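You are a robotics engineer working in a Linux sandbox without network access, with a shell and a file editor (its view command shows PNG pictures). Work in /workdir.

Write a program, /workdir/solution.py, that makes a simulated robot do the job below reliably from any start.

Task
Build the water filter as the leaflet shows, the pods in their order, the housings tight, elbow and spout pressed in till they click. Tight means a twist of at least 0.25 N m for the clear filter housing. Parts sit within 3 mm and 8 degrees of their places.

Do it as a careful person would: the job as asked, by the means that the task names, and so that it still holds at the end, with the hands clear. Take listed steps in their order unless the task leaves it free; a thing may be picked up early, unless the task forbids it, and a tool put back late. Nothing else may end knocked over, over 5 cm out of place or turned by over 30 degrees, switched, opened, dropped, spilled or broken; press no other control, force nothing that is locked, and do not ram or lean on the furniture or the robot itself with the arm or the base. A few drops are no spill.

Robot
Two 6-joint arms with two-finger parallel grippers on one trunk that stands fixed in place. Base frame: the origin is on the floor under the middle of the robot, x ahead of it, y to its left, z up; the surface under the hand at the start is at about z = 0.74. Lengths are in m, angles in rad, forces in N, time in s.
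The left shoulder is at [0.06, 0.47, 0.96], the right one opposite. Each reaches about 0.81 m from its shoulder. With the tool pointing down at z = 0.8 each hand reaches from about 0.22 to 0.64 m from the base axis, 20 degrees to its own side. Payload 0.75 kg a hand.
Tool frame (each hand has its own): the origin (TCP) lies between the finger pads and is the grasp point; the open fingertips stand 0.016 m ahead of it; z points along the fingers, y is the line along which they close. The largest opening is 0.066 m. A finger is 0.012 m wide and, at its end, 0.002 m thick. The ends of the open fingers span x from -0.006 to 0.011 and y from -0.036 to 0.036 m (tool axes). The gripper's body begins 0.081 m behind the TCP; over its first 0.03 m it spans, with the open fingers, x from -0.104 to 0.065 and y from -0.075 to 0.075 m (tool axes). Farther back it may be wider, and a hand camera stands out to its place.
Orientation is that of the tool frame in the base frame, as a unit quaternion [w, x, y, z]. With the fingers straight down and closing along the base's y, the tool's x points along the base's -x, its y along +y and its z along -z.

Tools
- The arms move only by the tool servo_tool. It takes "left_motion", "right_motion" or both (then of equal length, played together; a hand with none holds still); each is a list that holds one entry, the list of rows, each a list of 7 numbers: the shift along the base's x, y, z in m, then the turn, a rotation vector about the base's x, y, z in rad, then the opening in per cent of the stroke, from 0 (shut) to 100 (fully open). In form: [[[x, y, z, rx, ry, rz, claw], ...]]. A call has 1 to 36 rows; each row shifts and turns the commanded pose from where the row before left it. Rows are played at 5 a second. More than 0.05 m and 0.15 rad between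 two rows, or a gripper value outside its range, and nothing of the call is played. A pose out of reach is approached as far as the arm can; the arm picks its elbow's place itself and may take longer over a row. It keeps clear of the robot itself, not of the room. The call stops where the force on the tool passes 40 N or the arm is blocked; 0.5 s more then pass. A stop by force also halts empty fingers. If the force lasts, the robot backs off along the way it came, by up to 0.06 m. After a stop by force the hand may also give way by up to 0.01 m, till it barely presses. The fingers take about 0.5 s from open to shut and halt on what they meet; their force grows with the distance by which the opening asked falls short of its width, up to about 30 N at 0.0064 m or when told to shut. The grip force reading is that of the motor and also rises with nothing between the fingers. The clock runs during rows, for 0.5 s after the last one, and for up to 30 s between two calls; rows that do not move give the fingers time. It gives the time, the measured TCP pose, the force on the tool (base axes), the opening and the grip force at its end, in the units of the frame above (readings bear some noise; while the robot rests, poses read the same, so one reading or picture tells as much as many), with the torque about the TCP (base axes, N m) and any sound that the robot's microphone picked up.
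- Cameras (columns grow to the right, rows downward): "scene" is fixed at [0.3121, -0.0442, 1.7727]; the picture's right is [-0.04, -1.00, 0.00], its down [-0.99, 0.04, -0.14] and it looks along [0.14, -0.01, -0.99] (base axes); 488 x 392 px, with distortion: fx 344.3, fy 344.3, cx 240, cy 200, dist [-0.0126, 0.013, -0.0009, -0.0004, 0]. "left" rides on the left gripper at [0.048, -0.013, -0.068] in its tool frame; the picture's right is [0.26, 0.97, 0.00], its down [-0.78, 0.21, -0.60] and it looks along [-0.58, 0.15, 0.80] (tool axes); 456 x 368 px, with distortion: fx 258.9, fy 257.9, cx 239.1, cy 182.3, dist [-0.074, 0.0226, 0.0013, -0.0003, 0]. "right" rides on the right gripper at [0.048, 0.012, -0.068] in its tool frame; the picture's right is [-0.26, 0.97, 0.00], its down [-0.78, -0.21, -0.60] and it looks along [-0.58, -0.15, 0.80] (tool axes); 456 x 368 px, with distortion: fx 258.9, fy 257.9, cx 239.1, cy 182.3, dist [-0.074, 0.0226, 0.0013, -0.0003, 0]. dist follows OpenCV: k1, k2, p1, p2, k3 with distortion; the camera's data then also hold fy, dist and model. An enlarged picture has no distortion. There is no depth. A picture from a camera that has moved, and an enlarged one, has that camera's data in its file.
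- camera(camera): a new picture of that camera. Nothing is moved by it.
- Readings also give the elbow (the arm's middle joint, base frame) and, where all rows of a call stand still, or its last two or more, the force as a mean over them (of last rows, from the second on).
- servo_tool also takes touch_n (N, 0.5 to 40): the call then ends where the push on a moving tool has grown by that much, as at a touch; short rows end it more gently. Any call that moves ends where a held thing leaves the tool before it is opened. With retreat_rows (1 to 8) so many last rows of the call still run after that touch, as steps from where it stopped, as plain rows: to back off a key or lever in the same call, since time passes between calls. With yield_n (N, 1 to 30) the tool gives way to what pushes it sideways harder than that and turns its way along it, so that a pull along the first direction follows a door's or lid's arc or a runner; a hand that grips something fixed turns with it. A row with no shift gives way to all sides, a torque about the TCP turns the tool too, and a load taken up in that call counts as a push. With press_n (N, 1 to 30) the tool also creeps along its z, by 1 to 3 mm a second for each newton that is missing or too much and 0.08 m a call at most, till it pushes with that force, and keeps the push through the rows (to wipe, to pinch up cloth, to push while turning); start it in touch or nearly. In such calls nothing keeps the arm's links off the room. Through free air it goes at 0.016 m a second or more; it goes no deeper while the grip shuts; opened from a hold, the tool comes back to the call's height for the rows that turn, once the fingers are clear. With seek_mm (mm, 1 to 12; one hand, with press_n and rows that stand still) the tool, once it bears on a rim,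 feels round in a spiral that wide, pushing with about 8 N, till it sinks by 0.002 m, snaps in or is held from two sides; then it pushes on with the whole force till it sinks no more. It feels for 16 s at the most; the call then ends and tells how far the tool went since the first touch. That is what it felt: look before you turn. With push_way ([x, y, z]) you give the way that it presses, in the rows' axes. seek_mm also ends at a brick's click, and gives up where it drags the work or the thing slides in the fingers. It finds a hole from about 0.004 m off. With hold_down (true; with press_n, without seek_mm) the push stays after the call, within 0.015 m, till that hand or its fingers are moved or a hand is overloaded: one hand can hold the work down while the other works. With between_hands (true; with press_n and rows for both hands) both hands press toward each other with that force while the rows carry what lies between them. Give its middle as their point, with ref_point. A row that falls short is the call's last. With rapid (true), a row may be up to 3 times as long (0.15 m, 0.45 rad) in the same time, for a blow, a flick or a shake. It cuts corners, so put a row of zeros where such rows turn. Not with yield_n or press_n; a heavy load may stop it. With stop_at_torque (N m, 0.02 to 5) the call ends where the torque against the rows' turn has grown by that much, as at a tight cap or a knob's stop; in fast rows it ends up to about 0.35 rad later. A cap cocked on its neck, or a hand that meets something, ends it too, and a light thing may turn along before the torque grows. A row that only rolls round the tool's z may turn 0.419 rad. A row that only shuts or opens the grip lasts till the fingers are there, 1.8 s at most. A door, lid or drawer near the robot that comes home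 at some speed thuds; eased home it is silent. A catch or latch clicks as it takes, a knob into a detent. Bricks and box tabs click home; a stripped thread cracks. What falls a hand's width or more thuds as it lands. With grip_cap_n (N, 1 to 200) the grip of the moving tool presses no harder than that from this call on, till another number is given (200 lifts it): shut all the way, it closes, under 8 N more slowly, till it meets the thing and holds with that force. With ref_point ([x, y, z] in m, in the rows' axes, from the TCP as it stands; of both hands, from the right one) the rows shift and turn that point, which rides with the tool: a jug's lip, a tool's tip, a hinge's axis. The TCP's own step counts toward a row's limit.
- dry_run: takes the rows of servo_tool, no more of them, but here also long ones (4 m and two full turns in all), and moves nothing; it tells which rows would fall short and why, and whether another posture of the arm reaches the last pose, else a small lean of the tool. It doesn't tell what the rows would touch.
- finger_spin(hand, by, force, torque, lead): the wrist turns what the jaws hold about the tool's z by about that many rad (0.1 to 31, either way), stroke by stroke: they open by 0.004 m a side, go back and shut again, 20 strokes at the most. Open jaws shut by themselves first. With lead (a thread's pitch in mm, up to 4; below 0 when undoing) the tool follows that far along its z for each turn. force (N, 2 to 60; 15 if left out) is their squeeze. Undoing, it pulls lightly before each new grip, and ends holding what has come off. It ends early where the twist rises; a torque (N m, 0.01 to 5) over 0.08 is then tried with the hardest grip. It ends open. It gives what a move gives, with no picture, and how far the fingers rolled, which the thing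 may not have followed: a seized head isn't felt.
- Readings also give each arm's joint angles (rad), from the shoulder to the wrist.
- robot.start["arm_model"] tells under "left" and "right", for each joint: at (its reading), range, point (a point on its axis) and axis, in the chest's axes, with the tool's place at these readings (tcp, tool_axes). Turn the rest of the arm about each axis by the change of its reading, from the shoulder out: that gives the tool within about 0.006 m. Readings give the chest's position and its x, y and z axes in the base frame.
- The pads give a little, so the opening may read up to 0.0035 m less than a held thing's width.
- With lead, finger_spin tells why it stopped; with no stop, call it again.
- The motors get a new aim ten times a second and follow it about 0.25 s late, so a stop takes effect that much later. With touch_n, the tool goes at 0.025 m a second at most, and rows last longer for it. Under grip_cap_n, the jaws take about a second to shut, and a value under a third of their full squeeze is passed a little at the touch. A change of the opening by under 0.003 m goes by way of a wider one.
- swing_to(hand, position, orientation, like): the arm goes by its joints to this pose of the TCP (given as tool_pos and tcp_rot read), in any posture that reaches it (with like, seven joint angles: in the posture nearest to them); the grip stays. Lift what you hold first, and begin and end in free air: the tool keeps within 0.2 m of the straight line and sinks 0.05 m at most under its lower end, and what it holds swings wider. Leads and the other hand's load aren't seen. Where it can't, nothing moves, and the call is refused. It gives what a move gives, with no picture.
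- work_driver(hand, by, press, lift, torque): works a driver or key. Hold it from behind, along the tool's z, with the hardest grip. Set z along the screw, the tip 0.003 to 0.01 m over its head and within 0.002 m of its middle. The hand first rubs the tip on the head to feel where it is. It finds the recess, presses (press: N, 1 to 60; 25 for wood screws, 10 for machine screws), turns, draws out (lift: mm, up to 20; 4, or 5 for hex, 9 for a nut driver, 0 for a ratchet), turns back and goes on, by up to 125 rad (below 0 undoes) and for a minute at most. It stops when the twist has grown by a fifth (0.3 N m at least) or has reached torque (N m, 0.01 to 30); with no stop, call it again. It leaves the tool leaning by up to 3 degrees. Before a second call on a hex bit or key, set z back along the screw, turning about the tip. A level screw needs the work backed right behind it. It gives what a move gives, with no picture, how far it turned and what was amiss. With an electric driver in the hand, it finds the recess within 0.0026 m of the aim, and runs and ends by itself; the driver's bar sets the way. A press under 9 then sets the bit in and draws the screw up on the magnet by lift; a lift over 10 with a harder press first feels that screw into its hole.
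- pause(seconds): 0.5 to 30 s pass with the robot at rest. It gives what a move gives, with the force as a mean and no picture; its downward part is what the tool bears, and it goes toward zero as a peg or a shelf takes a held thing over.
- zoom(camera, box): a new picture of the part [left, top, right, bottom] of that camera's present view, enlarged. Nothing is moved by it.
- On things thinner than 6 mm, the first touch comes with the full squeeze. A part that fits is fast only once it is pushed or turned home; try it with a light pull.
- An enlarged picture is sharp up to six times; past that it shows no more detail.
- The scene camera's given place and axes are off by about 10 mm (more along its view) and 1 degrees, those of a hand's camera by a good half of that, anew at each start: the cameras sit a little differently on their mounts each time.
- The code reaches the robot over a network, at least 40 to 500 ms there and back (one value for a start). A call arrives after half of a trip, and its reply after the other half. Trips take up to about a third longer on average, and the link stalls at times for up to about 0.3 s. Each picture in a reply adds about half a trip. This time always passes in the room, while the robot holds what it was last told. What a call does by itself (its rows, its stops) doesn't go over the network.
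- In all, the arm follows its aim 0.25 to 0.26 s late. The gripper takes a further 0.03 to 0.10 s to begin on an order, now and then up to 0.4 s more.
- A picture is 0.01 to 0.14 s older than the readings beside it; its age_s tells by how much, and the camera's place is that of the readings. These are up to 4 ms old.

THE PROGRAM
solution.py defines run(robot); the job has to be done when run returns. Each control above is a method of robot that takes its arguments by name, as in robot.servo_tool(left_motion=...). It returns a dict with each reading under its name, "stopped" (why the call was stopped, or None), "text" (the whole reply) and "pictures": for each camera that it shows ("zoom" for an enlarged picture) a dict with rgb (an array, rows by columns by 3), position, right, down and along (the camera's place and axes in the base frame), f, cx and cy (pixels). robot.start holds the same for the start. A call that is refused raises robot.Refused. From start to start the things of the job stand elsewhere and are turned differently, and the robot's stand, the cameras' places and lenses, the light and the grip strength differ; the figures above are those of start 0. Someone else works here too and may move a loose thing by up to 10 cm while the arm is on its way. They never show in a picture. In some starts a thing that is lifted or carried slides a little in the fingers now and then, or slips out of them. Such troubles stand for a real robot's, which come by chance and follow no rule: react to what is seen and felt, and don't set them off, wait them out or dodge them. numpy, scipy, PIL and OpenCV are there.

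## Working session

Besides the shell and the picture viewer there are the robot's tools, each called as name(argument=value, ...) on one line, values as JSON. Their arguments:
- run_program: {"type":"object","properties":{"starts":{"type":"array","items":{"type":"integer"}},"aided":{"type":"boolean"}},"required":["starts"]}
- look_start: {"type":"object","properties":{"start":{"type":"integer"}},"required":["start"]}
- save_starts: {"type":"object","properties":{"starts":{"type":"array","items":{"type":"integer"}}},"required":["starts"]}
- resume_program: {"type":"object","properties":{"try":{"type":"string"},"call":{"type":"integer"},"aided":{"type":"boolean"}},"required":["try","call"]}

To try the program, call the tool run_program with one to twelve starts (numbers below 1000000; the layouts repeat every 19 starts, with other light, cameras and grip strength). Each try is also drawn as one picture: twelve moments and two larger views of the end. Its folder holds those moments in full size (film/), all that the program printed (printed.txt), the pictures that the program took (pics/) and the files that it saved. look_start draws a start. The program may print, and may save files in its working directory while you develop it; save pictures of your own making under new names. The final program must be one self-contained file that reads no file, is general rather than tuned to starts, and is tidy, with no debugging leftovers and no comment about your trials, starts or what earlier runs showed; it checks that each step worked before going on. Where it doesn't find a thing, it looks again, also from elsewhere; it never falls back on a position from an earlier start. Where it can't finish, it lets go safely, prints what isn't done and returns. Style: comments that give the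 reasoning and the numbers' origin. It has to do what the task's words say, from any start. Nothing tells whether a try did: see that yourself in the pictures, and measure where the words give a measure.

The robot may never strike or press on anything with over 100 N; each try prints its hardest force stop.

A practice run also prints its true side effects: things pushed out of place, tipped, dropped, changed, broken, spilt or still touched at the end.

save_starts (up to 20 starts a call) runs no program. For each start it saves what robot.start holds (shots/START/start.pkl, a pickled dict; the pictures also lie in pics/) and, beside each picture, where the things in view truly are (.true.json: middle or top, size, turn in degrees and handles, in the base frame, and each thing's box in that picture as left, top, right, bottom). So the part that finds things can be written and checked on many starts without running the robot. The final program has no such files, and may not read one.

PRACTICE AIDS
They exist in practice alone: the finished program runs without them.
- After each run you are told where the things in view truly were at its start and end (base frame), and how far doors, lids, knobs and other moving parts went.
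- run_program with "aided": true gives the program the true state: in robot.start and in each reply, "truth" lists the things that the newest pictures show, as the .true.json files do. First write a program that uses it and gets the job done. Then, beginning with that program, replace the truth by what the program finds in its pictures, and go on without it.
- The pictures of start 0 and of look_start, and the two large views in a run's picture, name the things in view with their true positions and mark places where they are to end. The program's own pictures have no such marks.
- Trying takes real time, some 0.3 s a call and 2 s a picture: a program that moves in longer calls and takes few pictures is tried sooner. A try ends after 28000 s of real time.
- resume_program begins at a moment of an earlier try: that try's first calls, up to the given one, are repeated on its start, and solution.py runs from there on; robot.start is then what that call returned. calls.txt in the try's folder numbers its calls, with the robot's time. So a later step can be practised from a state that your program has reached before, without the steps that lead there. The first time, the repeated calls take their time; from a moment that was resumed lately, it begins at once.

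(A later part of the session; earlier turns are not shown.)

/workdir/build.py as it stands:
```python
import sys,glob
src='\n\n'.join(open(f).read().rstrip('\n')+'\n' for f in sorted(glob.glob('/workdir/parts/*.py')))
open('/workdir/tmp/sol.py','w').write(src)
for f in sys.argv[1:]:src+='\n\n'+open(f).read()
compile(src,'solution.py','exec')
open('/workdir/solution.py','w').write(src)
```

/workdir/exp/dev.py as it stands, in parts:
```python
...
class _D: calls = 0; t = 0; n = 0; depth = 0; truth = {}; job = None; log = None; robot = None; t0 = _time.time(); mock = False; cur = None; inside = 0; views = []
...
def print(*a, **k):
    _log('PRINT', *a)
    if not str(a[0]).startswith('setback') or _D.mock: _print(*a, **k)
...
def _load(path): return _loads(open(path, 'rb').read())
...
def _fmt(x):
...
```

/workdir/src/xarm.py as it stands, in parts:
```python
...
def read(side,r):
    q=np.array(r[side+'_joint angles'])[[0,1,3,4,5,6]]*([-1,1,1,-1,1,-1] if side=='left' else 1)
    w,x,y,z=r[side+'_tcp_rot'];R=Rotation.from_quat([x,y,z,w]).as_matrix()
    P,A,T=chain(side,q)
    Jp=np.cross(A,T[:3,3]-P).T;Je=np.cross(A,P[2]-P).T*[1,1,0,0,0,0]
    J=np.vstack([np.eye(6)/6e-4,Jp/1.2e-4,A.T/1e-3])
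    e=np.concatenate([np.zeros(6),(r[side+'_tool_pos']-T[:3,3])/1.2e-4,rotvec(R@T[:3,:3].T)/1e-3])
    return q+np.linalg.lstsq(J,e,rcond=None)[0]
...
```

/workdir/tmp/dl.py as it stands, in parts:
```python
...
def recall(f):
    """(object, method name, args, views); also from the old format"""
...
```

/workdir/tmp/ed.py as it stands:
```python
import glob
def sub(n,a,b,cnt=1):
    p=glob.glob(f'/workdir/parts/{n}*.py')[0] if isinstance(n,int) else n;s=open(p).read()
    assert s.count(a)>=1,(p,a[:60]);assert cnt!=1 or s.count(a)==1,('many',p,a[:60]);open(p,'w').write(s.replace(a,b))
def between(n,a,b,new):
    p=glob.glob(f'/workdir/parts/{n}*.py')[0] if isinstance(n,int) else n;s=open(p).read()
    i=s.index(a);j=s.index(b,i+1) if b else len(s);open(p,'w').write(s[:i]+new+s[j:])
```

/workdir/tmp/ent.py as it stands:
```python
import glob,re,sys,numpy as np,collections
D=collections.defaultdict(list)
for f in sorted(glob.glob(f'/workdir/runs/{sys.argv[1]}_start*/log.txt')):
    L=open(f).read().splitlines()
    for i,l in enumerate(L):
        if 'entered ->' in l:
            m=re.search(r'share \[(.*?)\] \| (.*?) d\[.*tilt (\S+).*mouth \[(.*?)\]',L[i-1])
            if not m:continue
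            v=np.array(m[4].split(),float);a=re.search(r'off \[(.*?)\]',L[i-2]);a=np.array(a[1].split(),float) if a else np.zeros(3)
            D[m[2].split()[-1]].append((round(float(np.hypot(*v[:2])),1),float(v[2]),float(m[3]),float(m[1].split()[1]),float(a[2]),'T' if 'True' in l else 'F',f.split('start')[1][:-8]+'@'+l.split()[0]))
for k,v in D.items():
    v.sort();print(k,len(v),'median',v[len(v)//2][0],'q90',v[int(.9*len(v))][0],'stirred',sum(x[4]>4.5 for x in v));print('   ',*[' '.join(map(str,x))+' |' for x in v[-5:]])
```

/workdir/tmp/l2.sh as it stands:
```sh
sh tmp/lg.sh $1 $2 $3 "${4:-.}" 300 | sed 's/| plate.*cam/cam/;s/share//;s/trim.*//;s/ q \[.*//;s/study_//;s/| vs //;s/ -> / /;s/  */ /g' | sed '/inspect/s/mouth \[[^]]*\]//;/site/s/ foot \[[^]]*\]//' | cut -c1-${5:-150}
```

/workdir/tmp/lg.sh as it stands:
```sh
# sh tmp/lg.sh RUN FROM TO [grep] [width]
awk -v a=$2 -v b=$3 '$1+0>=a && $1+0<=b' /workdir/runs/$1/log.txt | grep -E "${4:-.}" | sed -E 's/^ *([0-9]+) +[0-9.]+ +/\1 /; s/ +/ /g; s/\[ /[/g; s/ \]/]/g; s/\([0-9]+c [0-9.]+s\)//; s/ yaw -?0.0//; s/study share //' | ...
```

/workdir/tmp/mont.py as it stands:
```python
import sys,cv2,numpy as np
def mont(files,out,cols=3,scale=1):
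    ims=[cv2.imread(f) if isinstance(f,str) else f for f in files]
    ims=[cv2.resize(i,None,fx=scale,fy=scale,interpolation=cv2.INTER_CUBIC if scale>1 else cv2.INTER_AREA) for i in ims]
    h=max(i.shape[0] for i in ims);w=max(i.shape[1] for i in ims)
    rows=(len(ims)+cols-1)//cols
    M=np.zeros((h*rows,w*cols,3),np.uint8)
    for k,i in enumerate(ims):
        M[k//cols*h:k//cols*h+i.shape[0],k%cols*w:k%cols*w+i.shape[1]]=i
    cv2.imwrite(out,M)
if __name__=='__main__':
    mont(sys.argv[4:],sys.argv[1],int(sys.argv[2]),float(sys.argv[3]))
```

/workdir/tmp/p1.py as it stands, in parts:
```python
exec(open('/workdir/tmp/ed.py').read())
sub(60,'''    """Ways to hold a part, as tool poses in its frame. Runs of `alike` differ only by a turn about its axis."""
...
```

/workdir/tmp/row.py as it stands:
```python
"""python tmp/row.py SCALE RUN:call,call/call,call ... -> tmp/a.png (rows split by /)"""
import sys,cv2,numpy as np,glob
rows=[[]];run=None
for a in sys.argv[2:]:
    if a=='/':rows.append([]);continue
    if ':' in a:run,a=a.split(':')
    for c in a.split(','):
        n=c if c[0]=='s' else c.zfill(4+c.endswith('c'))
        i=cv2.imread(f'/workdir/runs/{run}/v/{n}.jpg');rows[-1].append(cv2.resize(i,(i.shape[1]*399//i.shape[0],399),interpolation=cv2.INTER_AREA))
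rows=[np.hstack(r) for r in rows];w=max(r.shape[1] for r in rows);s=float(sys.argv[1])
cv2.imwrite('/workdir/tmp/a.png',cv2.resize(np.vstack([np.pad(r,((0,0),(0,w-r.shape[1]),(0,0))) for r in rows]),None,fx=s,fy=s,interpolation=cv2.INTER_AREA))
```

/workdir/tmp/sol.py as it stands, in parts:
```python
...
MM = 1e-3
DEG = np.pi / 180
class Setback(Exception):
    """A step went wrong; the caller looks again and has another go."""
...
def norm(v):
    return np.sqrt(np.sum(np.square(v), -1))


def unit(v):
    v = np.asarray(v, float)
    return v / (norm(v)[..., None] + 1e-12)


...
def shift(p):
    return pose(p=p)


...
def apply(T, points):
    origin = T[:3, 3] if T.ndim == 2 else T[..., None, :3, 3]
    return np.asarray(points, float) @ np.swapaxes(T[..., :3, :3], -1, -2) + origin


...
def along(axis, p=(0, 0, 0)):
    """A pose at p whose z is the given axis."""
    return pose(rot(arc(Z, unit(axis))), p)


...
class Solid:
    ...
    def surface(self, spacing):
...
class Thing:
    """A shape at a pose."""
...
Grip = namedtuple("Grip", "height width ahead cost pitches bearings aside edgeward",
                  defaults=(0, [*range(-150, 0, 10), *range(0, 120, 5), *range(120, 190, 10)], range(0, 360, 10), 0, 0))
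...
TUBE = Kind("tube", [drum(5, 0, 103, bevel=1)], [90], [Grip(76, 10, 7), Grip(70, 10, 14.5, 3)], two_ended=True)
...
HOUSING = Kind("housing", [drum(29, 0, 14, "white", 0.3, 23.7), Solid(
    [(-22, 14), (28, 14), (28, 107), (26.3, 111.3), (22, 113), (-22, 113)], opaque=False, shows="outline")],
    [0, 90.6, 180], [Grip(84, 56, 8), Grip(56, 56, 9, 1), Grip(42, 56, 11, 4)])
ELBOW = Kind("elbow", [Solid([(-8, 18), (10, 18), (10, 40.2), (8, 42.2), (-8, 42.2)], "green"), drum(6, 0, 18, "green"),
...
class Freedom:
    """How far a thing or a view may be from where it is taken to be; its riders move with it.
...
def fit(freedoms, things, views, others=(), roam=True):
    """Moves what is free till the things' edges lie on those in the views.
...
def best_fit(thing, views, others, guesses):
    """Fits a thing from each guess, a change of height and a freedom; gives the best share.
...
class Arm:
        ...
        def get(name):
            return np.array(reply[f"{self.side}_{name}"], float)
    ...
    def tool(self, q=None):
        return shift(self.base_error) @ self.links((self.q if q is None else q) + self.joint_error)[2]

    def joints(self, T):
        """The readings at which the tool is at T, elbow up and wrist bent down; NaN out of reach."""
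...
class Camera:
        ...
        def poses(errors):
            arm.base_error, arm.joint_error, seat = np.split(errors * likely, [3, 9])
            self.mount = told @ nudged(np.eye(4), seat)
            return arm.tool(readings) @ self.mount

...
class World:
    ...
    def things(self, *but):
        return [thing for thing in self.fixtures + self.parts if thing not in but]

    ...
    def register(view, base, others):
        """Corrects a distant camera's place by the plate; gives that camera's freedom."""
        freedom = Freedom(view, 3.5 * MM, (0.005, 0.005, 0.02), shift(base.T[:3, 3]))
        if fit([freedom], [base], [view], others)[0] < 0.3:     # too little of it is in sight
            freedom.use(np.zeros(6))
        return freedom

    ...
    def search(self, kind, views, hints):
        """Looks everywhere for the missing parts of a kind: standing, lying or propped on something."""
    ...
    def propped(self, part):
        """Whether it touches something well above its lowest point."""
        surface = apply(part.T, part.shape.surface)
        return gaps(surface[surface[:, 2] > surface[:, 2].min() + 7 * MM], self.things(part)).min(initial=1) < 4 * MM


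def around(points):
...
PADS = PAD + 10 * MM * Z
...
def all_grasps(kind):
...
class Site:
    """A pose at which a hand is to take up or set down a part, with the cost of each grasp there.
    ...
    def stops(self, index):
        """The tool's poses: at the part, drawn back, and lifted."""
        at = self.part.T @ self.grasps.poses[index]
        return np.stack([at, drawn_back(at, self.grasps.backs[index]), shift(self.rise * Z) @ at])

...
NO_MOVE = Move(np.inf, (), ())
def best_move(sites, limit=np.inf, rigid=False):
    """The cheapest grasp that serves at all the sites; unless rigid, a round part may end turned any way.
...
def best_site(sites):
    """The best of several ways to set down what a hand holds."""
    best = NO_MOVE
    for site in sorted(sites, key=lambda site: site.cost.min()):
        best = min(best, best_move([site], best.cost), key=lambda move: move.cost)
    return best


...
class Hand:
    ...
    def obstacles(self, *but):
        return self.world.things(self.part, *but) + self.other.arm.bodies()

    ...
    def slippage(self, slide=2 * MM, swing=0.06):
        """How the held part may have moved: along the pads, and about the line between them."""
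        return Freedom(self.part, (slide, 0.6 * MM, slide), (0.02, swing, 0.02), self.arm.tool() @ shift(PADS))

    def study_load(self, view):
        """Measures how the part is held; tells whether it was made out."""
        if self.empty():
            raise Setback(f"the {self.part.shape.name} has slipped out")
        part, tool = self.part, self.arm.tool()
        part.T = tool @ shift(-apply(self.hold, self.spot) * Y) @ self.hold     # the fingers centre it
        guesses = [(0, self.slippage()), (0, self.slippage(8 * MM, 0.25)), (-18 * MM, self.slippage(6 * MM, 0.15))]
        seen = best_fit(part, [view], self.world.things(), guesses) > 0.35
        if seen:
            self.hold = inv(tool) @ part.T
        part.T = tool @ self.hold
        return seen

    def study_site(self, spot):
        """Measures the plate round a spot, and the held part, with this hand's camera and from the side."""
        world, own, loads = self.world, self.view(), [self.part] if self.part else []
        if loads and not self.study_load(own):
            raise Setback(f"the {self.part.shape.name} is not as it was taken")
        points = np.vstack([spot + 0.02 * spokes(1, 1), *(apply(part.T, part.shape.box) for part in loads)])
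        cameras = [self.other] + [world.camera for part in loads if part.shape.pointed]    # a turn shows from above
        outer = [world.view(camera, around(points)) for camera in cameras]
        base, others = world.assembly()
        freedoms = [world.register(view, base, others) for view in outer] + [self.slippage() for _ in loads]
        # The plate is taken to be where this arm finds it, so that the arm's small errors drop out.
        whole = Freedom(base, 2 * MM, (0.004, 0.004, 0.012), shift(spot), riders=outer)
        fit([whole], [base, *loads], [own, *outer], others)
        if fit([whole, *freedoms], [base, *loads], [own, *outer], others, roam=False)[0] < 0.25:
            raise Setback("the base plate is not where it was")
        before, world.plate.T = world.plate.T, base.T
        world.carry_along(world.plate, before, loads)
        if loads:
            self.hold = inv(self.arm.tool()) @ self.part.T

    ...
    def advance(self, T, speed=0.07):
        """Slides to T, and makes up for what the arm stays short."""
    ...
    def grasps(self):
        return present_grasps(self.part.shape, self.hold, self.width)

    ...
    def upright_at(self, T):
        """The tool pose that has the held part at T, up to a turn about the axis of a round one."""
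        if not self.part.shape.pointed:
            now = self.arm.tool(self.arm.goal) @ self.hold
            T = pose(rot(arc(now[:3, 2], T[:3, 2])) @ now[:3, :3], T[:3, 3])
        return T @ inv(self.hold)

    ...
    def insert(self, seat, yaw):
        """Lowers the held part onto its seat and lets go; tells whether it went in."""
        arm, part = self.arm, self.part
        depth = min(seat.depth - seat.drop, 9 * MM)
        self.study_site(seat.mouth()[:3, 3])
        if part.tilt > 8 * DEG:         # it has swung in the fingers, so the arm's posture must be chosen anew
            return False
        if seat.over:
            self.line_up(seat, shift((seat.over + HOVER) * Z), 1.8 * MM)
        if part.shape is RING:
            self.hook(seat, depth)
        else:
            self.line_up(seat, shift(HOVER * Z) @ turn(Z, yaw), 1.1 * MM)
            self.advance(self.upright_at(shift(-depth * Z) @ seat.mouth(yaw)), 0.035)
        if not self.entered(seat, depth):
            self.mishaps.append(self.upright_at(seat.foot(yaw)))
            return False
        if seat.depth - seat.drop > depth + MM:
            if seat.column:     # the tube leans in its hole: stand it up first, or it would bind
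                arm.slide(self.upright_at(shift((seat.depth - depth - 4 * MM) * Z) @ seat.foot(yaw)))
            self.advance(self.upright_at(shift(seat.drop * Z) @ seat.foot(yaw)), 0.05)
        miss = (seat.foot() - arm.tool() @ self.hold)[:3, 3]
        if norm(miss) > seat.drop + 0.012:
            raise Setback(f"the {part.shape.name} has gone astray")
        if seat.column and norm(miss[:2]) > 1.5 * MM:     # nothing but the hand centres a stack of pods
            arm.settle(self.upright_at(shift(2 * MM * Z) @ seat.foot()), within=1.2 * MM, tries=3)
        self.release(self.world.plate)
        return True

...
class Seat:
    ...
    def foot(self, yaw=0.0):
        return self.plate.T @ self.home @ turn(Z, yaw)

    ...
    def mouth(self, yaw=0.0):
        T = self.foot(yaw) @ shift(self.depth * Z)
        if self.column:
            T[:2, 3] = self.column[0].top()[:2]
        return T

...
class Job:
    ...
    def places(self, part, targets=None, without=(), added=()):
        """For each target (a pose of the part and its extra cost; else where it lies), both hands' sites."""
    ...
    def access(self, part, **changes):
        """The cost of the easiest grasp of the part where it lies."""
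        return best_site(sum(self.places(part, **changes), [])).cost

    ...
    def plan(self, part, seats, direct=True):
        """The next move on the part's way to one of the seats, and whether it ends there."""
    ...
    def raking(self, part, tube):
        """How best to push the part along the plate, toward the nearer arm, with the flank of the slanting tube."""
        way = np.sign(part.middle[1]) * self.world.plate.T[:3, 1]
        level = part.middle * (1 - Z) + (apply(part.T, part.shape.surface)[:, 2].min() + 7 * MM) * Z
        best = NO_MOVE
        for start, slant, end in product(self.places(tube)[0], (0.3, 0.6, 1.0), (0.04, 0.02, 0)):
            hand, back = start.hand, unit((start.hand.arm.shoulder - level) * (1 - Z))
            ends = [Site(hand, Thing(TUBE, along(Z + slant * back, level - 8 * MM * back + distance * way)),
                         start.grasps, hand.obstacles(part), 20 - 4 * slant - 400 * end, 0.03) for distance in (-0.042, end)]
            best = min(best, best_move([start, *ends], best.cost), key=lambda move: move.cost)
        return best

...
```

View /workdir/tmp/a.png

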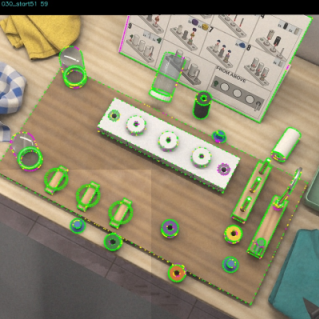

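```bash
cd /workdir; cat > tmp/e.py <<'E'
exec(open('tmp/ed.py').read())
sub(25,"Grip(56, 56, 9, 1), Grip(42, 56, 11, 4)])","Grip(56, 56, 9, 1), Grip(40, 56, 11, 4), Grip(24, 56, 12, 7)])")
sub(80,'''        level = part.middle * (1 - Z) + (apply(part.T, part.shape.surface)[:, 2].min() + 7 * MM) * Z
        best = NO_MOVE
''','''        surface = apply(part.T, part.shape.surface)
        flank = part.middle + np.min((surface - part.middle) @ way) * way
        flank[2], best = surface[:, 2].min() + 7 * MM, NO_MOVE
''')
between(80,"        for start, slant, end in product(","            best = min(best, best_move([start, *ends]",'''        for start, slant, push in product(self.places(tube)[0], (0.3, 0.6, 1.0), (0.06, 0.04, 0.02)):
            hand, back = start.hand, unit((start.hand.arm.shoulder - flank) * (1 - Z))
            ends = [Site(hand, Thing(TUBE, along(Z + slant * back, flank - 8 * MM * back + distance * way)),
                         start.grasps, hand.obstacles(part), 28 - 4 * slant - 400 * push, 0.03) for distance in (-0.024, push)]
''')
sub(70,"    def study_load(self, view):","    def study_load(self, *views):")
sub(70,"best_fit(part, [view], self.world.things(), guesses)","best_fit(part, views, self.world.things(), guesses)")
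sub(70,'''        if loads and not self.study_load(own):
            raise Setback(f"the {self.part.shape.name} is not as it was taken")
''','''        for part in loads:
            part.T = self.arm.tool() @ self.hold
''')
sub(70,'''        freedoms = [world.register(view, base, others) for view in outer] + [self.slippage() for _ in loads]
''','''        freedoms = [world.register(view, base, others) for view in outer]
''')
sub(70,'''        fit([whole], [base, *loads], [own, *outer], others)
''','''        fit([whole], [base, *loads], [own, *outer], others)
        if loads and not self.study_load(own, *outer):
            raise Setback(f"the {self.part.shape.name} is not as it was taken")
        freedoms += [self.slippage() for _ in loads]
''')
E
python tmp/e.py; python build.py; cat > tmp/mc.py <<'E'
"""reach of far parts under all recorded calibrations"""
exec(open('/workdir/tmp/dl.py').read())
ST={4:(.05,-.05,0),5:(.05,0,0),14:(.05,0,0),12:(0,-.05,0),17:(0,-.1,0),18:(0,-.1,0)}
def off(W,s):return W.plate.T[:3,3]-np.array(ST.get(s%19,(0,0,0)))-[.54807,-.0301,.7817]
C=[]
for d in sorted(glob.glob('runs/0[23][079]_start*')):
    f=sorted(glob.glob(d+'/ck_*'))
    if f and '020' not in d:
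        W=_load(f[0]).world;o=off(W,int(d.split('start')[1]));C.append([(a.base_error-o,a.joint_error) for a in W.arms])
for s in map(int,sys.argv[1:]):
    J=_load(f'tmp/mock/ck{s}.pkl');W=J.world;_D.job=J;o=off(W,s);out=[]
    for p in W.parts:
        if p.holder or J.access(p,without=W.parts)<2.5:continue
        c=[];keep=[(a.base_error,a.joint_error) for a in W.arms]
        for cal in C:
            for a,(b,j) in zip(W.arms,cal):a.base_error,a.joint_error=b+o,j
            c.append(J.access(p,without=W.parts))
        for a,(b,j) in zip(W.arms,keep):a.base_error,a.joint_error=b,j
        c=np.array(c)
        if c.max()>10:out.append('%s med %.0f inf %d >25 %d'%(_fmt(p),np.median(c),np.isinf(c).sum(),(c>25).sum()))
    if out:print(s,len(C),out,flush=True)
E
seq 0 18 | xargs -P2 -n10 python tmp/mc.py
```

```text
11 29 ['cap@[ 640. -112.  748.] t0 med 7 inf 0 >25 0']
0 29 ['cap@[674. -98. 748.] t0 med 12 inf 0 >25 4', 'housing@[722.  73. 795.] t55 med 8 inf 0 >25 0']
13 29 ['housing@[686.  32. 795.] t56 med 14 inf 2 >25 2']
7 29 ['cap@[655.  50. 752.] t19 med inf inf 28 >25 29']
16 29 ['orange pod@[ 634. -120.  748.] t1 med 10 inf 0 >25 0']
```

```bash
cd /workdir; diff -r parts tmp/parts_030 | grep -c '^[<>]'
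cat > tmp/t.py <<'E'
import sys;sys.argv=['x']
exec(open('/workdir/tmp/mc.py').read())
J=_load('tmp/mock/ck13.pkl');W=J.world;_D.job=J;o=off(W,13)
p=[p for p in W.parts if p.shape is HOUSING and p.tilt>.5][0]
for extra in ([],[Grip(10,58,12,9)]):
    HOUSING.grips=HOUSING.grips[:4]+extra;all_grasps.cache_clear();out=[]
    for cal in C:
        for a,(b,j) in zip(W.arms,cal):a.base_error,a.joint_error=b+o,j
        m=best_site(sum(J.places(p,without=W.parts),[]))
        out.append('inf' if m is NO_MOVE else '%.0f@%.0f'%(m.cost,apply(m.sites[0].grasps.poses[m.choices[0]],PADS)[2]*1e3))
        if m is NO_MOVE:print(cal[0][0]*1e3,cal[0][1]*1e3)
    print(*out)
E
python tmp/t.py
```

```text
28
[-12.7  -1.1  -3.4] [ 14.7  -0.7 -12.2 -32.4 -26.6   3.7]
[-13.6  -2.4  -3.6] [ 16.4  -1.7 -10.7 -32.4 -27.   14.7]
14@40 11@40 12@40 14@40 14@40 14@40 inf 11@40 9@40 21@24 14@40 15@40 14@40 20@24 13@40 15@40 21@24 11@40 10@40 15@40 11@40 13@40 14@40 21@24 13@40 inf 14@40 9@40 20@24
[-12.7  -1.1  -3.4] [ 14.7  -0.7 -12.2 -32.4 -26.6   3.7]
[-13.6  -2.4  -3.6] [ 16.4  -1.7 -10.7 -32.4 -27.   14.7]
14@40 11@40 12@40 14@40 14@40 14@40 inf 11@40 9@40 21@24 14@40 15@40 14@40 20@24 13@40 15@40 21@24 11@40 10@40 15@40 11@40 13@40 14@40 21@24 13@40 inf 14@40 9@40 20@24
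```

```bash
cd /workdir; cat > tmp/t.py <<'E'
import sys;sys.argv=['x']
exec(open('/workdir/tmp/mc.py').read())
J=_load('tmp/mock/ck13.pkl');W=J.world;_D.job=J;o=off(W,13)
p=[p for p in W.parts if p.shape is HOUSING and p.tilt>.5][0]
for a,(b,j) in zip(W.arms,C[6]):a.base_error,a.joint_error=b+o,j
why(J,p,J.hands[0])
for g in ([Grip(40,56,13.5,9)],[Grip(32,56,13,7)],[Grip(48,56,13.5,9)],[Grip(24,56,13.5,9)]):
    HOUSING.grips=HOUSING.grips[:3]+g;all_grasps.cache_clear();out=[]
    for cal in C:
        for a,(b,j) in zip(W.arms,cal):a.base_error,a.joint_error=b+o,j
        out.append(J.access(p,without=W.parts))
    print(g[0][:4],np.sort(out)[-8:])
J=_load(sorted(glob.glob('runs/030_start51/ck_*'))[0]);W=J.world;_D.job=J
p=[p for p in W.parts if p.shape is HOUSING and p.tilt>.5][0]
for g in ([Grip(24,56,12,7)],[Grip(32,56,13,7)]):
    HOUSING.grips=HOUSING.grips[:3]+g;all_grasps.cache_clear();print(J.access(p),_fmt(J.plan(p,[J.seats[17]],direct=False)))
E
python tmp/t.py | cut -c1-220
```

```text
left 0 reachable, rise 0.035
(40, 56, 13.5, 9) [15.1 19.6 19.7 20.1 20.4 20.6  inf  inf]
(32, 56, 13, 7) [14.9 15.8 16.2 35.4 35.7 35.8  inf  inf]
(48, 56, 13.5, 9) [15.1  inf  inf  inf  inf  inf  inf  inf]
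(24, 56, 13.5, 9) [15.1 17.5 19.5 19.8 20.  20.2  inf  inf]
24.606838 left c53.7 [housing@[705.  61. 796.] t55 c24.6 hd-45 tl59 q[-0.6  1.2  0.8 -1.   0.2  0.6]] [housing@[440.  83. 781.] t91 c16.2 hd-90 tl9 q[-0.8  0.8  1.4 -0.1  0.9  0.9]] False
16.44158 left c45.5 [housing@[705.  61. 796.] t55 c16.4 hd-39 tl55 q[-0.6  1.2  0.8 -0.3  0.2 -0.2]] [housing@[440.  83. 781.] t91 c16.2 hd-90 tl9 q[-0.8  0.8  1.3 -0.1  0.9  0.9]] False
```

```bash
cd /workdir; cat > tmp/t.py <<'E'
import sys;sys.argv=['x']
exec(open('/workdir/tmp/mc.py').read())
np.set_printoptions(precision=2)
J=_load('tmp/mock/ck13.pkl');W=J.world;_D.job=J;o=off(W,13)
p=[p for p in W.parts if p.shape is HOUSING and p.tilt>.5][0]
for a,(b,j) in zip(W.arms,C[6]):a.base_error,a.joint_error=b+o,j
HOUSING.grips=HOUSING.grips[:3]+[Grip(h,56,13,7) for h in (32,24,16,8)];all_grasps.cache_clear()
G=all_grasps(HOUSING);h=J.hands[0]
s=Site(h,p,G,h.obstacles(p));T=s.stops(np.arange(len(G.poses)));q=h.arm.joints(T)
v=np.maximum(G.low-q,q-G.high).max((0,2));v[np.isnan(v)]=9
for k in np.argsort(v)[:8]:print(k,apply(G.poses[k],PADS)[2]*1e3//1,'hd %.0f tl %.0f up %.1f'%(np.arctan2(T[0,k,1,2],T[0,k,0,2])/DEG,np.arccos(-T[0,k,2,2])/DEG,T[0,k,2,0]),q[0,k,1:5],q[1,k,1:5],q[2,k,1:5],s.cost[k])
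E
python tmp/t.py | cut -c1-220
```

```text
9528 7.0 hd -40 tl 55 up -0.7 [ 1.18  0.83 -0.45  0.25] [ 0.96  1.1  -0.64  0.31] [ 1.1   0.86 -0.37  0.29] 12.99131
9601 6.0 hd -24 tl 59 up -0.8 [1.18 0.87 1.2  0.25] [0.96 1.14 0.61 0.24] [1.1  0.91 1.04 0.27] 13.711738
8899 6.0 hd -24 tl 59 up 0.8 [1.18 0.89 1.28 0.25] [0.96 1.15 0.67 0.23] [1.1  0.93 1.11 0.26] 16.820578
9599 6.0 hd -42 tl 68 up -0.7 [ 1.19  0.99 -2.41  0.29] [ 0.98  1.22 -1.69  0.36] [ 1.1   1.03 -2.31  0.26] 15.758312
9563 7.0 hd -45 tl 65 up -0.7 [ 1.19  0.93 -1.85  0.27] [ 0.99  1.16 -1.42  0.4 ] [ 1.1   0.98 -1.7   0.26] 14.823009
9565 7.0 hd -26 tl 54 up -0.7 [1.19 0.81 0.63 0.29] [0.96 1.08 0.32 0.31] [1.11 0.84 0.54 0.33] 12.914174
9637 6.0 hd -22 tl 63 up -0.8 [1.19 0.91 1.74 0.29] [0.95 1.18 1.06 0.2 ] [1.11 0.96 1.59 0.29] 15.770663
8897 6.0 hd -42 tl 68 up 0.7 [ 1.19  1.   -2.46  0.3 ] [ 0.98  1.23 -1.74  0.36] [ 1.1   1.05 -2.38  0.27] 18.58818
```

```bash
cd /workdir; cat > tmp/e.py <<'E'
exec(open('tmp/ed.py').read())
sub(25,"Grip(40, 56, 11, 4), Grip(24, 56, 12, 7)])","Grip(41, 56, 11, 4), Grip(32, 56, 13, 7), Grip(24, 56, 13, 8)])")
E
python tmp/e.py; python build.py; sh tmp/l2.sh 030_start48 548 600 'site|inspect|advance|entered|settle|grip|pick|sees|lose|search' 140
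```

```text
550 site [0.63 0.68] | cap d[-0.4 -0.1 0.3] r0.4 tilt 0.3 cam [-2.8 -0.3 -0.4] mouth [-1.5 1.5 15.5] 
554 settle off [0.7 -0. -1.] 0.4deg 
556 site [0.63 0.69] | cap d[-0. 0. 0.] r0.1 tilt 0.3 cam [-2.1 0.8 -0.7] mouth [0.7 -0. 5.8] 
557 advance off [0.5 1.3 0.7] 0.4deg F [-1.3 2.2 1.3] 
559 site [0.65 0.62] | cap d[0.1 0. -0.2] r0.2 tilt 0.7 cam [-2.4 -0.2 -0.2] mouth [0.5 1.9 -8.1] 
559 entered True 
562 settle off [1.6 -1.1 1.9] 0.3deg 
563 grip w 38.1 
565 lose cap@[557. 47. 888.] t0
568 inspect True [0.76] | cap d[-2.6 3.8 -3.5] r1.2 tilt 1.1  foot [-1. 2.8 0.4] 
575 inspect False [0.] | tube d[0. -0. 0.] r0.0 tilt 1.3  foot [0. -0. -94.] 
575 pick L cap@[555. 53. 884.] t1 
578 settle off [0.3 0.5 1.2] 0.3deg 
579 sees True [0.77] | cap d[-1. -2.3 0.2] r0.6 tilt 0.7 
580 settle off [-0.3 0.3 -0.3] 0.2deg 
581 sees True [0.78] | cap d[-0.8 -2. 0.1] r1.0 tilt 0.6 
582 advance off [-0.3 -0.7 0.6] 0.4deg F [-8.9 7.7 0.2] 
583 grip w 18.9 
588 site [0.63 0.67] | cap d[-0.2 -0. 0.3] r0.6 tilt 0.7 cam [-2.8 -0.3 -0.] mouth [2. -1.4 17.6] 
592 settle off [-0.8 0.2 1.7] 0.1deg 
594 site [0.64 0.67] | cap d[-0.1 0.1 -0.] r0.3 tilt 0.2 cam [-2. 0.3 0.2] mouth [-1.1 0.4 8.4] 
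595 settle off [0.8 -0.5 -1.5] 0.3deg 
597 site [0.65 0.69] | cap d[-0. -0. -0.] r0.1 tilt 0.4 cam [-1.8 0.4 -0.1] mouth [0.8 -0.4 5.5] 
598 advance off [0.2 0.7 -0.3] 0.4deg F [2.3 -3.5 2.6] 
600 site [0.67 0.68] | cap d[0. -0. 0.] r0.1 tilt 0.3 cam [-2.2 0.4 -0.] mouth [0.3 0.5 -8.7] 
600 entered True 
```

```bash
cd /workdir; cat > tmp/st.py <<'E'
import glob,re,sys,numpy as np
for f in sorted(glob.glob(f'/workdir/runs/{sys.argv[1]}_start*/log.txt')):
    o=[];on=0;caps={}
    for l in open(f):
        w=l.split()
        if w[2]=='straighten':on=1;o.append('|')
        if w[2]=='fill':on=0;cur=l.partition('fill')[2].strip()
        m=re.search(r'inspect (\w+) share \[(.*?)\].*foot \[(.*?)\]',l)
        if m:
            v=np.array(m[3].split(),float);t='%s(%.1f,%.1f)'%('' if m[1]=='True' else 'F',*v[:2])
            if on:o.append(t)
            elif cur.startswith('cap') and '| cap' in l:caps[cur]=t
    print(f.split('start')[1][:-8],'caps',*caps.values(),*o)
E
python tmp/st.py 030; cat tmp/capdrift.py
```

```text
39 caps
40 caps (-1.2,1.8) (-0.9,2.1) (-0.4,1.6) | (-0.5,1.4) | (-0.9,1.6) (-0.2,-0.1) | (-3.8,4.4) (-0.4,0.4) | (0.3,-2.9) (-1.2,0.7)
42 caps (0.9,0.6) (-0.9,0.6) (0.6,-0.5) | (-1.3,0.9) | (-0.3,0.1) | (-0.6,-4.1) (0.3,0.2) | (0.5,3.9) (-0.2,-0.5)
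43 caps (-0.7,0.5) (-0.2,0.3) (-1.4,0.1) | (-0.3,1.2) | (-0.2,1.0) | (-5.7,-1.7) (-0.3,0.3) | (3.2,1.8) (-1.0,0.8)
44 caps (-1.3,0.7) (-1.4,0.1) (-1.1,0.3) | (-0.2,1.1) | (-0.6,0.6) | (2.9,2.7) (-0.7,-0.7) | (-4.3,-2.5) (-1.6,0.6) (-1.1,0.7)
45 caps (-0.3,-0.0) (0.1,1.2) (0.1,0.2) | (0.6,1.0) | (-0.7,0.8) | (2.4,-3.0) (0.2,0.6) | (-2.1,3.3) (0.0,0.7)
46 caps (0.4,0.3) (0.0,-0.3) (0.4,-0.1) | (-1.0,0.6) | (0.3,0.8) | (4.4,-1.2) (-0.0,0.2) | (-3.5,1.7) (-1.6,0.4)
47 caps (0.3,-0.0) (-0.6,-0.4) (-0.2,0.2) | (-1.3,0.9) | (0.6,-0.1) | (-3.5,-0.2) (0.2,-0.5) | (3.5,-0.3) (-0.2,-0.2)
48 caps (-0.6,0.3) (-0.3,0.8) (-0.5,0.6) | (0.8,0.3) | (-0.6,0.4) | (0.2,-0.8) | (-2.1,2.2) (-1.1,0.2)
51 caps (-1.4,0.8) (-0.6,0.6) (0.5,-0.5) | (0.5,0.1) | (-0.9,1.0) | (2.3,-4.1) (-0.0,0.1) | (-2.0,3.3) (-0.2,-0.4)
exec(open('/workdir/tmp/dl.py').read())
for f in sorted(glob.glob(f'runs/{sys.argv[1]}/v/[01]*.pkl')):
    c=int(f[-8:-4])
    if not int(sys.argv[2])<=c<=int(sys.argv[3]):continue
    s,name,a,views=recall(f)
    if name!='inspect':continue
    W=s;caps=[p for p in W.parts if p.shape is CAP and p.done];cap=min(caps,key=lambda p:p.middle[1])
    base,others=W.assembly(cap,*[p for p in W.parts if p.shape in PODS])
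    for v in views:W.register(v,base,others)
    sh=fit([flat(cap,.004,0)],[cap],views,[base,*others])
    print(c,round(sh[0],2),apply(inv(W.plate.T),cap.T[:3,3])*1e3+[0,90,0])
    ims=globals().setdefault('ims',[]);ims.append(np.vstack([draw(v,[cap],[],scale=230,about=apply(W.plate.T,[0,-.09,.07]),size=.13,text=str(c))[:229,:229] for v in views[::2]]))
cv2.imwrite(sys.argv[4] if len(sys.argv)>4 else 'tmp/a.png',np.hstack(ims))
```

```bash
cd /workdir; sh tmp/l2.sh 030_start51 70 200 'site|load|hook|advance|entered|grip|pick|sees|PRINT|set_down|inspect' 135 | sed 's/cam \[[^]]*\]//'
```

```text
74 sees True [0.77] | ring d[1.4 -0. 0.2] r0.1 tilt 0.1 
76 advance off [1.4 -2.5 -0.4] 0.3deg F [-3.3 3.9 1.8] 
77 grip w 53.3 
79 load True [0.53] | ring d[5. -3.6 -0.9] r3.3 tilt 3.5 
82 site [0.61 0.66] | ring d[-1.3 1. 1.3] r4.7 tilt 4.6  mouth [-1.2 0.3 20.8] 
86 site [0.62 0.84] | ring d[-2.2 0.4 1.6] r2.1 tilt 9.4  mouth [-4.1 3.4 6.7] 
89 hook off [0. -0.1 6.4] 1.5deg F [-13. 11.7 6.9] 
92 site [0.65 0.85] | ring d[-1. 0.4 0.5] r5.5 tilt 5.6  mouth [0.2 -1. -1.1] 
92 entered False 
93 PRINT setback: the ring cannot be put there as it is held
95 load True [0.89] | ring d[0.4 0. -0.3] r0.6 tilt 5.8 
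96 set_down L 
97 load True [0.86] | ring d[-0.1 0.1 -0.2] r0.1 tilt 0.3 
102 grip w 66.0 
107 inspect False [0.] | ring d[-0. -0. 0.] r0.0 tilt 0.3  foot [-0. -0. 0.] 
119 pick L ring@[345. 181. 762.] t0 
123 sees True [0.77] | ring d[1.1 -0.1 -0.] r0.2 tilt 0.2 
125 advance off [1.6 -2. 0.2] 0.5deg F [-2.3 3.8 2.7] 
126 grip w 52.8 
128 load True [0.36] | ring d[5.4 -2.1 0.2] r3.8 tilt 4.3 
131 site [0.59 0.6] | ring d[0.3 1.9 1.2] r6.8 tilt 7.1  mouth [-0.7 4.8 21.6] 
135 site [0.62 0.82] | ring d[-2.4 2.8 1.8] r3.2 tilt 9.6  mouth [-1.4 3.8 5.6] 
139 site [0.63 0.83] | ring d[-0.2 0.2 0.1] r0.3 tilt 10.1  mouth [-0.9 4.6 7.4] 
142 hook off [0.8 -3. 11.1] 0.9deg F [-12.3 10. 10.3] 
145 site [0.66 0.84] | ring d[-0. 0.1 0.1] r0.5 tilt 1.2  mouth [2.2 -7.4 3.1] 
145 entered False 
146 PRINT setback: the ring cannot be put there as it is held
148 load True [0.85] | ring d[0.5 -0.4 -0.3] r0.3 tilt 0.2 
149 set_down L 
150 load True [0.78] | ring d[-0.3 0. -0.2] r0.5 tilt 1.7 
154 grip w 66.0 
159 inspect False [0.] | ring d[0. 0. -0.] r0.0 tilt 0.3  foot [0. 0. -0.] 
171 pick L ring@[345. 180. 762.] t0 
176 sees True [0.77] | ring d[0.8 0. -0.1] r0.2 tilt 0.2 
178 advance off [1.5 -2.7 -0.6] 0.4deg F [-1.4 3.6 2.2] 
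179 grip w 52.3 
181 load False [0.34] | ring d[0. 0. 0.] r0.0 tilt 0.2 
183 load False [0.33] | ring d[0. 0. 0.] r0.0 tilt 0.7 
183 site FAILED [0.33] | ring d[0. 0. 0.] r0.0 tilt 0.7 mouth [0.1 1.4 16.8] 
183 PRINT setback: the ring is not as it was taken
185 load False [0.32] | ring d[0. 0. 0.] r0.0 tilt 0.5 
186 set_down L 
187 load False [0.35] | ring d[0. 0. 0.] r0.0 tilt 0.1 
190 grip w 66.0 
195 inspect False [0.] | ring d[-0. 0. 0.] r0.0 tilt 0.0  foot [-0. 0. 0.] 
```

```bash
cd /workdir; python tmp/row.py 0.8 030_start51:0176,0181,0079 / 030_start51:0183,0092; sh tmp/l2.sh 030_start51 195 290 'plan|load|grip|advance|sees' 130 | head -20
```

```text
207 plan left c4.3 [ring@[344. 179. 762.] t0 c1.8 hd17 tl25 q[-1.1 0.5 1.9 0.8 0.7 -1.9]] [ring@[551. 71. 789.] t0 c2.4 hd-10 tl25
210 sees True [0.76] | ring d[0.9 0.3 -0.] r0.2 tilt 0.2 
212 advance off [-0. -0.2 0.] 0.3deg F [-1. 2.5 3.4] 
213 grip w 54.7 
215 load True [0.8] | ring d[1.5 -1. 0.5] r1.8 tilt 1.6 
228 grip w 66.0 
238 plan right c3.1 [ring@[342. 93. 762.] t0 c1.2 hd26 tl25 q[1.2 0.9 1.1 -0.3 0.8 0.9]] [ring@[550. -19. 789.] t0 c1.8 hd40 tl25 
242 sees True [0.85] | ring d[-0.6 -1.5 1.4] r0.1 tilt 0.1 
243 advance off [-1.8 -0.1 0.3] 0.7deg F [-4.2 -7.9 2.4] 
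244 grip w 54.7 
246 load True [0.86] | ring d[-0.3 1.6 0.9] r0.9 tilt 1.0 
259 grip w 66.0 
269 plan right c2.9 [ring@[341. 3. 762.] t0 c1.2 hd26 tl20 q[1.1 0.7 1.5 -0.3 0.6 0.8]] [ring@[550. -109. 789.] t0 c1.7 hd30 tl20 
273 sees True [0.84] | ring d[-0. -0.5 1.4] r0.1 tilt 0.1 
274 advance off [-1.6 0. 0.7] 0.3deg F [-2.7 -4.6 2.3] 
275 grip w 54.7 
277 load True [0.84] | ring d[0.3 1.4 0.9] r1.5 tilt 1.2 
```

View /workdir/tmp/a.png

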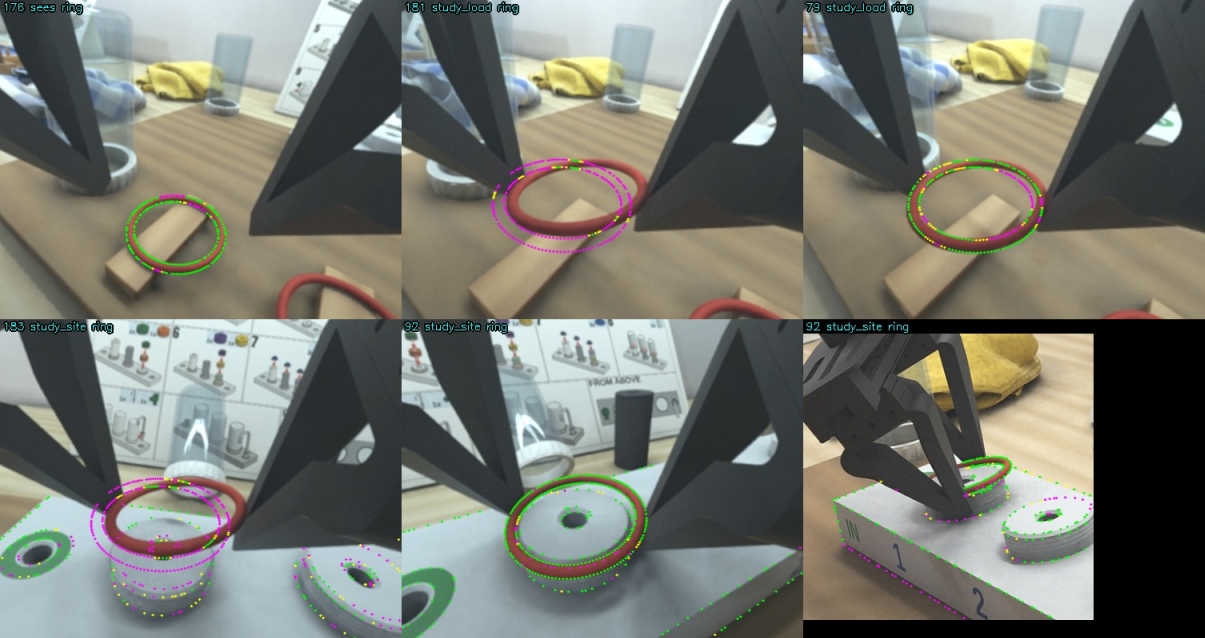

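```bash
cd /workdir; sh tmp/l2.sh 030_start46 800 866 'site|load|advance|grip|pick|sees|PRINT|set_down|search|STOP|HEARD' 135 | sed 's/cam \[[^]]*\]//' | head -24; echo; sh tmp/l2.sh 030_start45 60 125 'rak|settle|sees|PRINT|search|plan|entered|advance' 190;  python tmp/row.py 0.7 030_start46:$(ls runs/030_start46/v | grep '^08[012].*jpg' | sed 's/.jpg//' | head -5 | paste -sd,)
```

```text
804 pick L housing@[347. 247. 809.] t0 
809 sees True [0.84] | housing d[0.5 1.8 0.7] r0.2 tilt 0.2 
811 sees True [0.83] | housing d[0.6 1.8 0.7] r0.2 tilt 0.2 
813 advance off [1.4 -0.3 -0.4] 0.2deg F [-3.2 1.7 2.1] 
814 grip w 55.0 
816 load True [0.82] | housing d[1.3 -0.5 -0.4] r0.3 tilt 0.5 
818 load False [0.33] | housing d[0. 0. 0.] r0.0 tilt 0.3 
818 site FAILED [0.33] | housing d[0. 0. 0.] r0.0 tilt 0.3 mouth [-3.8 -0.5 114.2] 
818 PRINT setback: the housing is not as it was taken
820 load False [0.35] | housing d[0. 0. 0.] r0.0 tilt 0.9 
821 set_down L 
822 load True [0.47] | housing d[2.3 -3.6 -31.2] r3.1 tilt 3.4 
826 grip w 66.0 
843 search ['housing@[399. -89. 809.] t0']
843 pick L housing@[685. 116. 796.] t55 
848 sees True [0.76] | housing d[-0.8 -0.2 1.3] r0.9 tilt 54.2 
850 sees True [0.77] | housing d[-1.1 -0.3 1.] r0.8 tilt 54.3 
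852 advance off [-1.4 -1. -0.6] 0.3deg F [-5.2 4.3 2.7] 
853 grip w 54.8 
855 load True [0.77] | housing d[0.8 -1. -0.2] r0.3 tilt 55.0 
856 set_down L 
857 load True [0.76] | housing d[0.2 0. -0.1] r0.1 tilt 90.2 
861 grip w 66.0 

62 settle off [-0.7 -0.1 -0.1] 0.2deg 
63 sees True [0.78] | tube d[0.2 0.7 -0.3] r0.0 tilt 0.0 
64 advance off [0.1 -0.6 -0.9] 0.5deg F [-2.6 -0.5 3.3] 
67 rake R 
71 settle off [-0.8 -0.9 -1.9] 0.5deg 
78 settle off [-0.2 0.2 -1.8] 0.3deg 
81 settle off [0.4 0.7 0.4] 0.5deg 
84 settle off [-0.1 -0.6 -0.5] 0.5deg 
87 advance off [-0.2 0.8 0.1] 0.2deg F [1.6 0.8 3.1] 
89 entered True 
90 advance off [-1.2 1. -0.2] 0.6deg F [-1.2 0.5 1.4] 
105 search ['cap@[632. 103. 754.] t24']
110 plan left c33.2 [cap@[632. 103. 754.] t24 c13.9 hd-12 tl31 q[-0.7 1.2 0.6 0.3 0.8 -0.7]] [cap@[353. -94. 760.] t0 c10.7 hd-40 tl55 q[-1.2 0.9 1.4 1.7 0.4 -2.]] False 
113 settle off [0.1 0. -0.2] 0.4deg 
114 sees True [0.74] | cap d[-0. -0.9 -0.4] r2.8 tilt 26.2 
114 PRINT setback: out of reach
119 plan left c38.6 [cap@[632. 103. 754.] t26 c15.7 hd-14 tl32 q[-0.7 1.2 0.7 0.3 0.8 -0.7]] [cap@[353. -94. 760.] t0 c14.4 hd-40 tl58 q[-1.3 0.9 1.4 1.9 0.5 -2.2]] False 
122 settle off [0. 0.1 -1.] 0.4deg 
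123 sees True [0.76] | cap d[-0. -0.9 0.] r0.4 tilt 26.5 
125 advance off [-0.2 -1.8 0.2] 0.4deg F [-10.1 8. 2.] 
```

View /workdir/tmp/a.png

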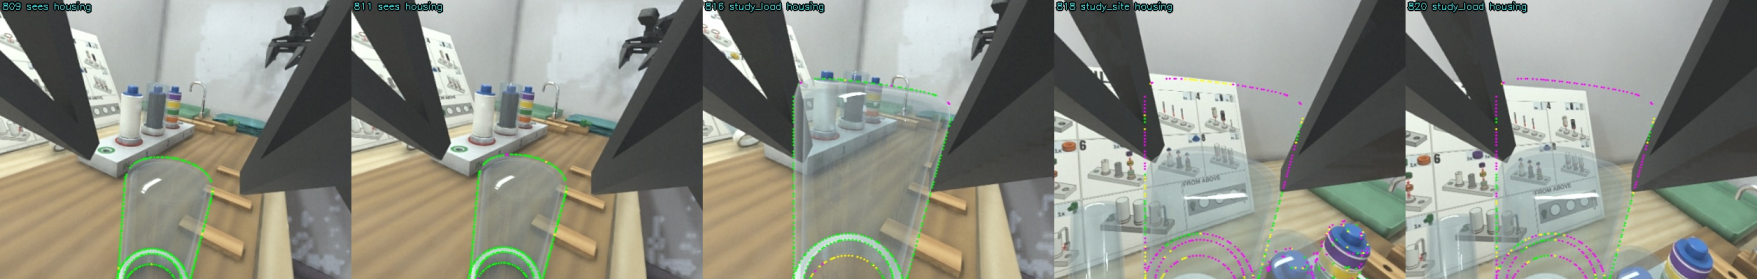

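```bash
cd /workdir; cat > tmp/e.py <<'E'
exec(open('tmp/ed.py').read())
sub(70,'''        """How the held part may have moved: along the pads, and about the line between them."""
        return Freedom(self.part, (slide, 0.6 * MM, slide), (0.02, swing, 0.02), self.arm.tool() @ shift(PADS))''',
'''        """How the held part may have moved: mostly along the pads, and about the line between them."""
        return Freedom(self.part, (slide, 0.6 * MM, slide), (swing / 3, swing, swing / 3), self.arm.tool() @ shift(PADS))''')
sub(70,'''            self.advance(self.upright_at(shift(seat.drop * Z) @ seat.foot(yaw)), 0.05)
''','''            self.advance(self.upright_at(shift(seat.drop * Z) @ seat.foot(yaw)), 0.05)
            if part.shape is TUBE and (arm.tool() @ self.hold - seat.foot())[2, 3] > 5 * MM:
                return False    # let go now, it would topple
''')
E
python tmp/e.py; python build.py; cat > tmp/reg.py <<'E'
"""regression of study_site: python tmp/reg.py RUN..."""
exec(open('/workdir/tmp/dl.py').read())
for run in sys.argv[1:]:
    L=open(f'runs/{run}/log.txt').read().splitlines();n=0;ds=[];t0=time.time()
    for i,l in enumerate(L):
        m=re.search(r'^ *(\d+).*study_site.*share \[(.*?)\] \| (.*?) d\[(.*?)\].*tilt (\S+).*mouth \[(.*?)\]',l)
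        if not m:continue
        c=int(m[1]);old=np.array(m[6].split(),float)
        if not('entered' in L[i+1] or c%7==0 or norm(np.array(m[4].split(),float))>2.5 or 'FAILED' in l):continue
        s,name,a,views=recall(f'runs/{run}/v/{c:04d}.pkl');e=''
        try:s.study_site(*a)
        except Setback as x:e='FAIL'
        new=(s.part.T-_D.cur.mouth())[:3,3]*1e3;ds.append(norm(new-old))
        if ds[-1]>1.5 or e:print(run[9:],c,m[3],'E'*('entered' in L[i+1]),m[2],old,m[5],'->',np.round(_D.shares,2).tolist(),new,'%.1f'%(s.part.tilt/DEG),e,flush=True)
    print(run,len(ds),'median %.2f, %.1f s each'%(np.median(ds),(time.time()-t0)/len(ds)),flush=True)
E
ls runs | grep ^030 | xargs -P2 -n5 python tmp/reg.py 2>&1 | sed 's/  */ /g'
```

```text
39 264 tube E 0.7 0.57 [ 4.9 1.9 -6.6] 3.2 -> [0.7, 0.72] [ 0.5 -0.5 -5.4] 1.7 
39 317 tube E 0.68 0.58 [ 4.2 1.8 -8. ] 3.2 -> [0.69, 0.73] [-0.6 -0.7 -9.6] 1.8 
030_start39 10 median 0.08, 0.9 s each
40 263 tube E 0.61 0.72 [ 0.1 0.5 -6.5] 0.5 -> [0.61, 0.71] [-0.3 0.4 -8. ] 0.5 
45 1210 spout E 0.4 0.7 [3.7 1.8 1.3] 1.3 -> [0.46, 0.71] [3.3 5.3 1.7] 2.0 
45 1224 spout E 0.46 0.64 [ 0. 0.6 -9.2] 3.4 -> [0.39, 0.65] [ 1.7 2.4 -10.2] 3.7 
030_start40 26 median 0.08, 1.2 s each
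030_start45 32 median 0.08, 1.3 s each
42 303 tube E 0.66 0.69 [ 0.5 -0.5 -8. ] 0.4 -> [0.66, 0.7] [ 0.3 -0.5 -9.6] 0.4 
46 818 housing 0.33 [ -3.8 -0.5 114.2] 0.3 -> [0.34] [ -3.8 -0.5 114.2] 0.3 FAIL
030_start46 30 median 0.08, 1.3 s each
030_start42 33 median 0.09, 1.4 s each
47 263 tube E 0.7 0.77 [ 0.5 -0.2 -5.7] 0.1 -> [0.7, 0.75] [ 0.3 -0.3 -7.9] 0.1 
47 294 tube E 0.66 0.72 [ -0.5 -0.8 -30.2] 0.5 -> [0.65, 0.72] [-0.4 -0.7 -9.4] 0.8 
47 1079 elbow E 0.53 0.4 [ 0.1 -6.8 -6.4] 0.8 -> [0.56, 0.5] [-0.3 -3.1 -4. ] 5.4 
030_start47 29 median 0.09, 1.3 s each
030_start43 26 median 0.08, 1.2 s each
44 292 tube E 0.63 0.62 [ 1.3 -0.4 -6.5] 0.8 -> [0.64, 0.66] [ 0.7 -0.6 -5.1] 0.2 
030_start48 29 median 0.09, 1.2 s each
44 1150 spout 0.45 0.63 [-1.1 -4.8 12.6] 1.0 -> [0.41, 0.65] [-1.2 -6.7 11.7] 0.6 
030_start44 30 median 0.09, 1.2 s each
51 183 ring 0.33 [ 0.1 1.4 16.8] 0.7 -> [0.67, 0.88] [ 0.8 -4.1 21.2] 13.3 
030_start51 28 median 0.07, 1.1 s each
```

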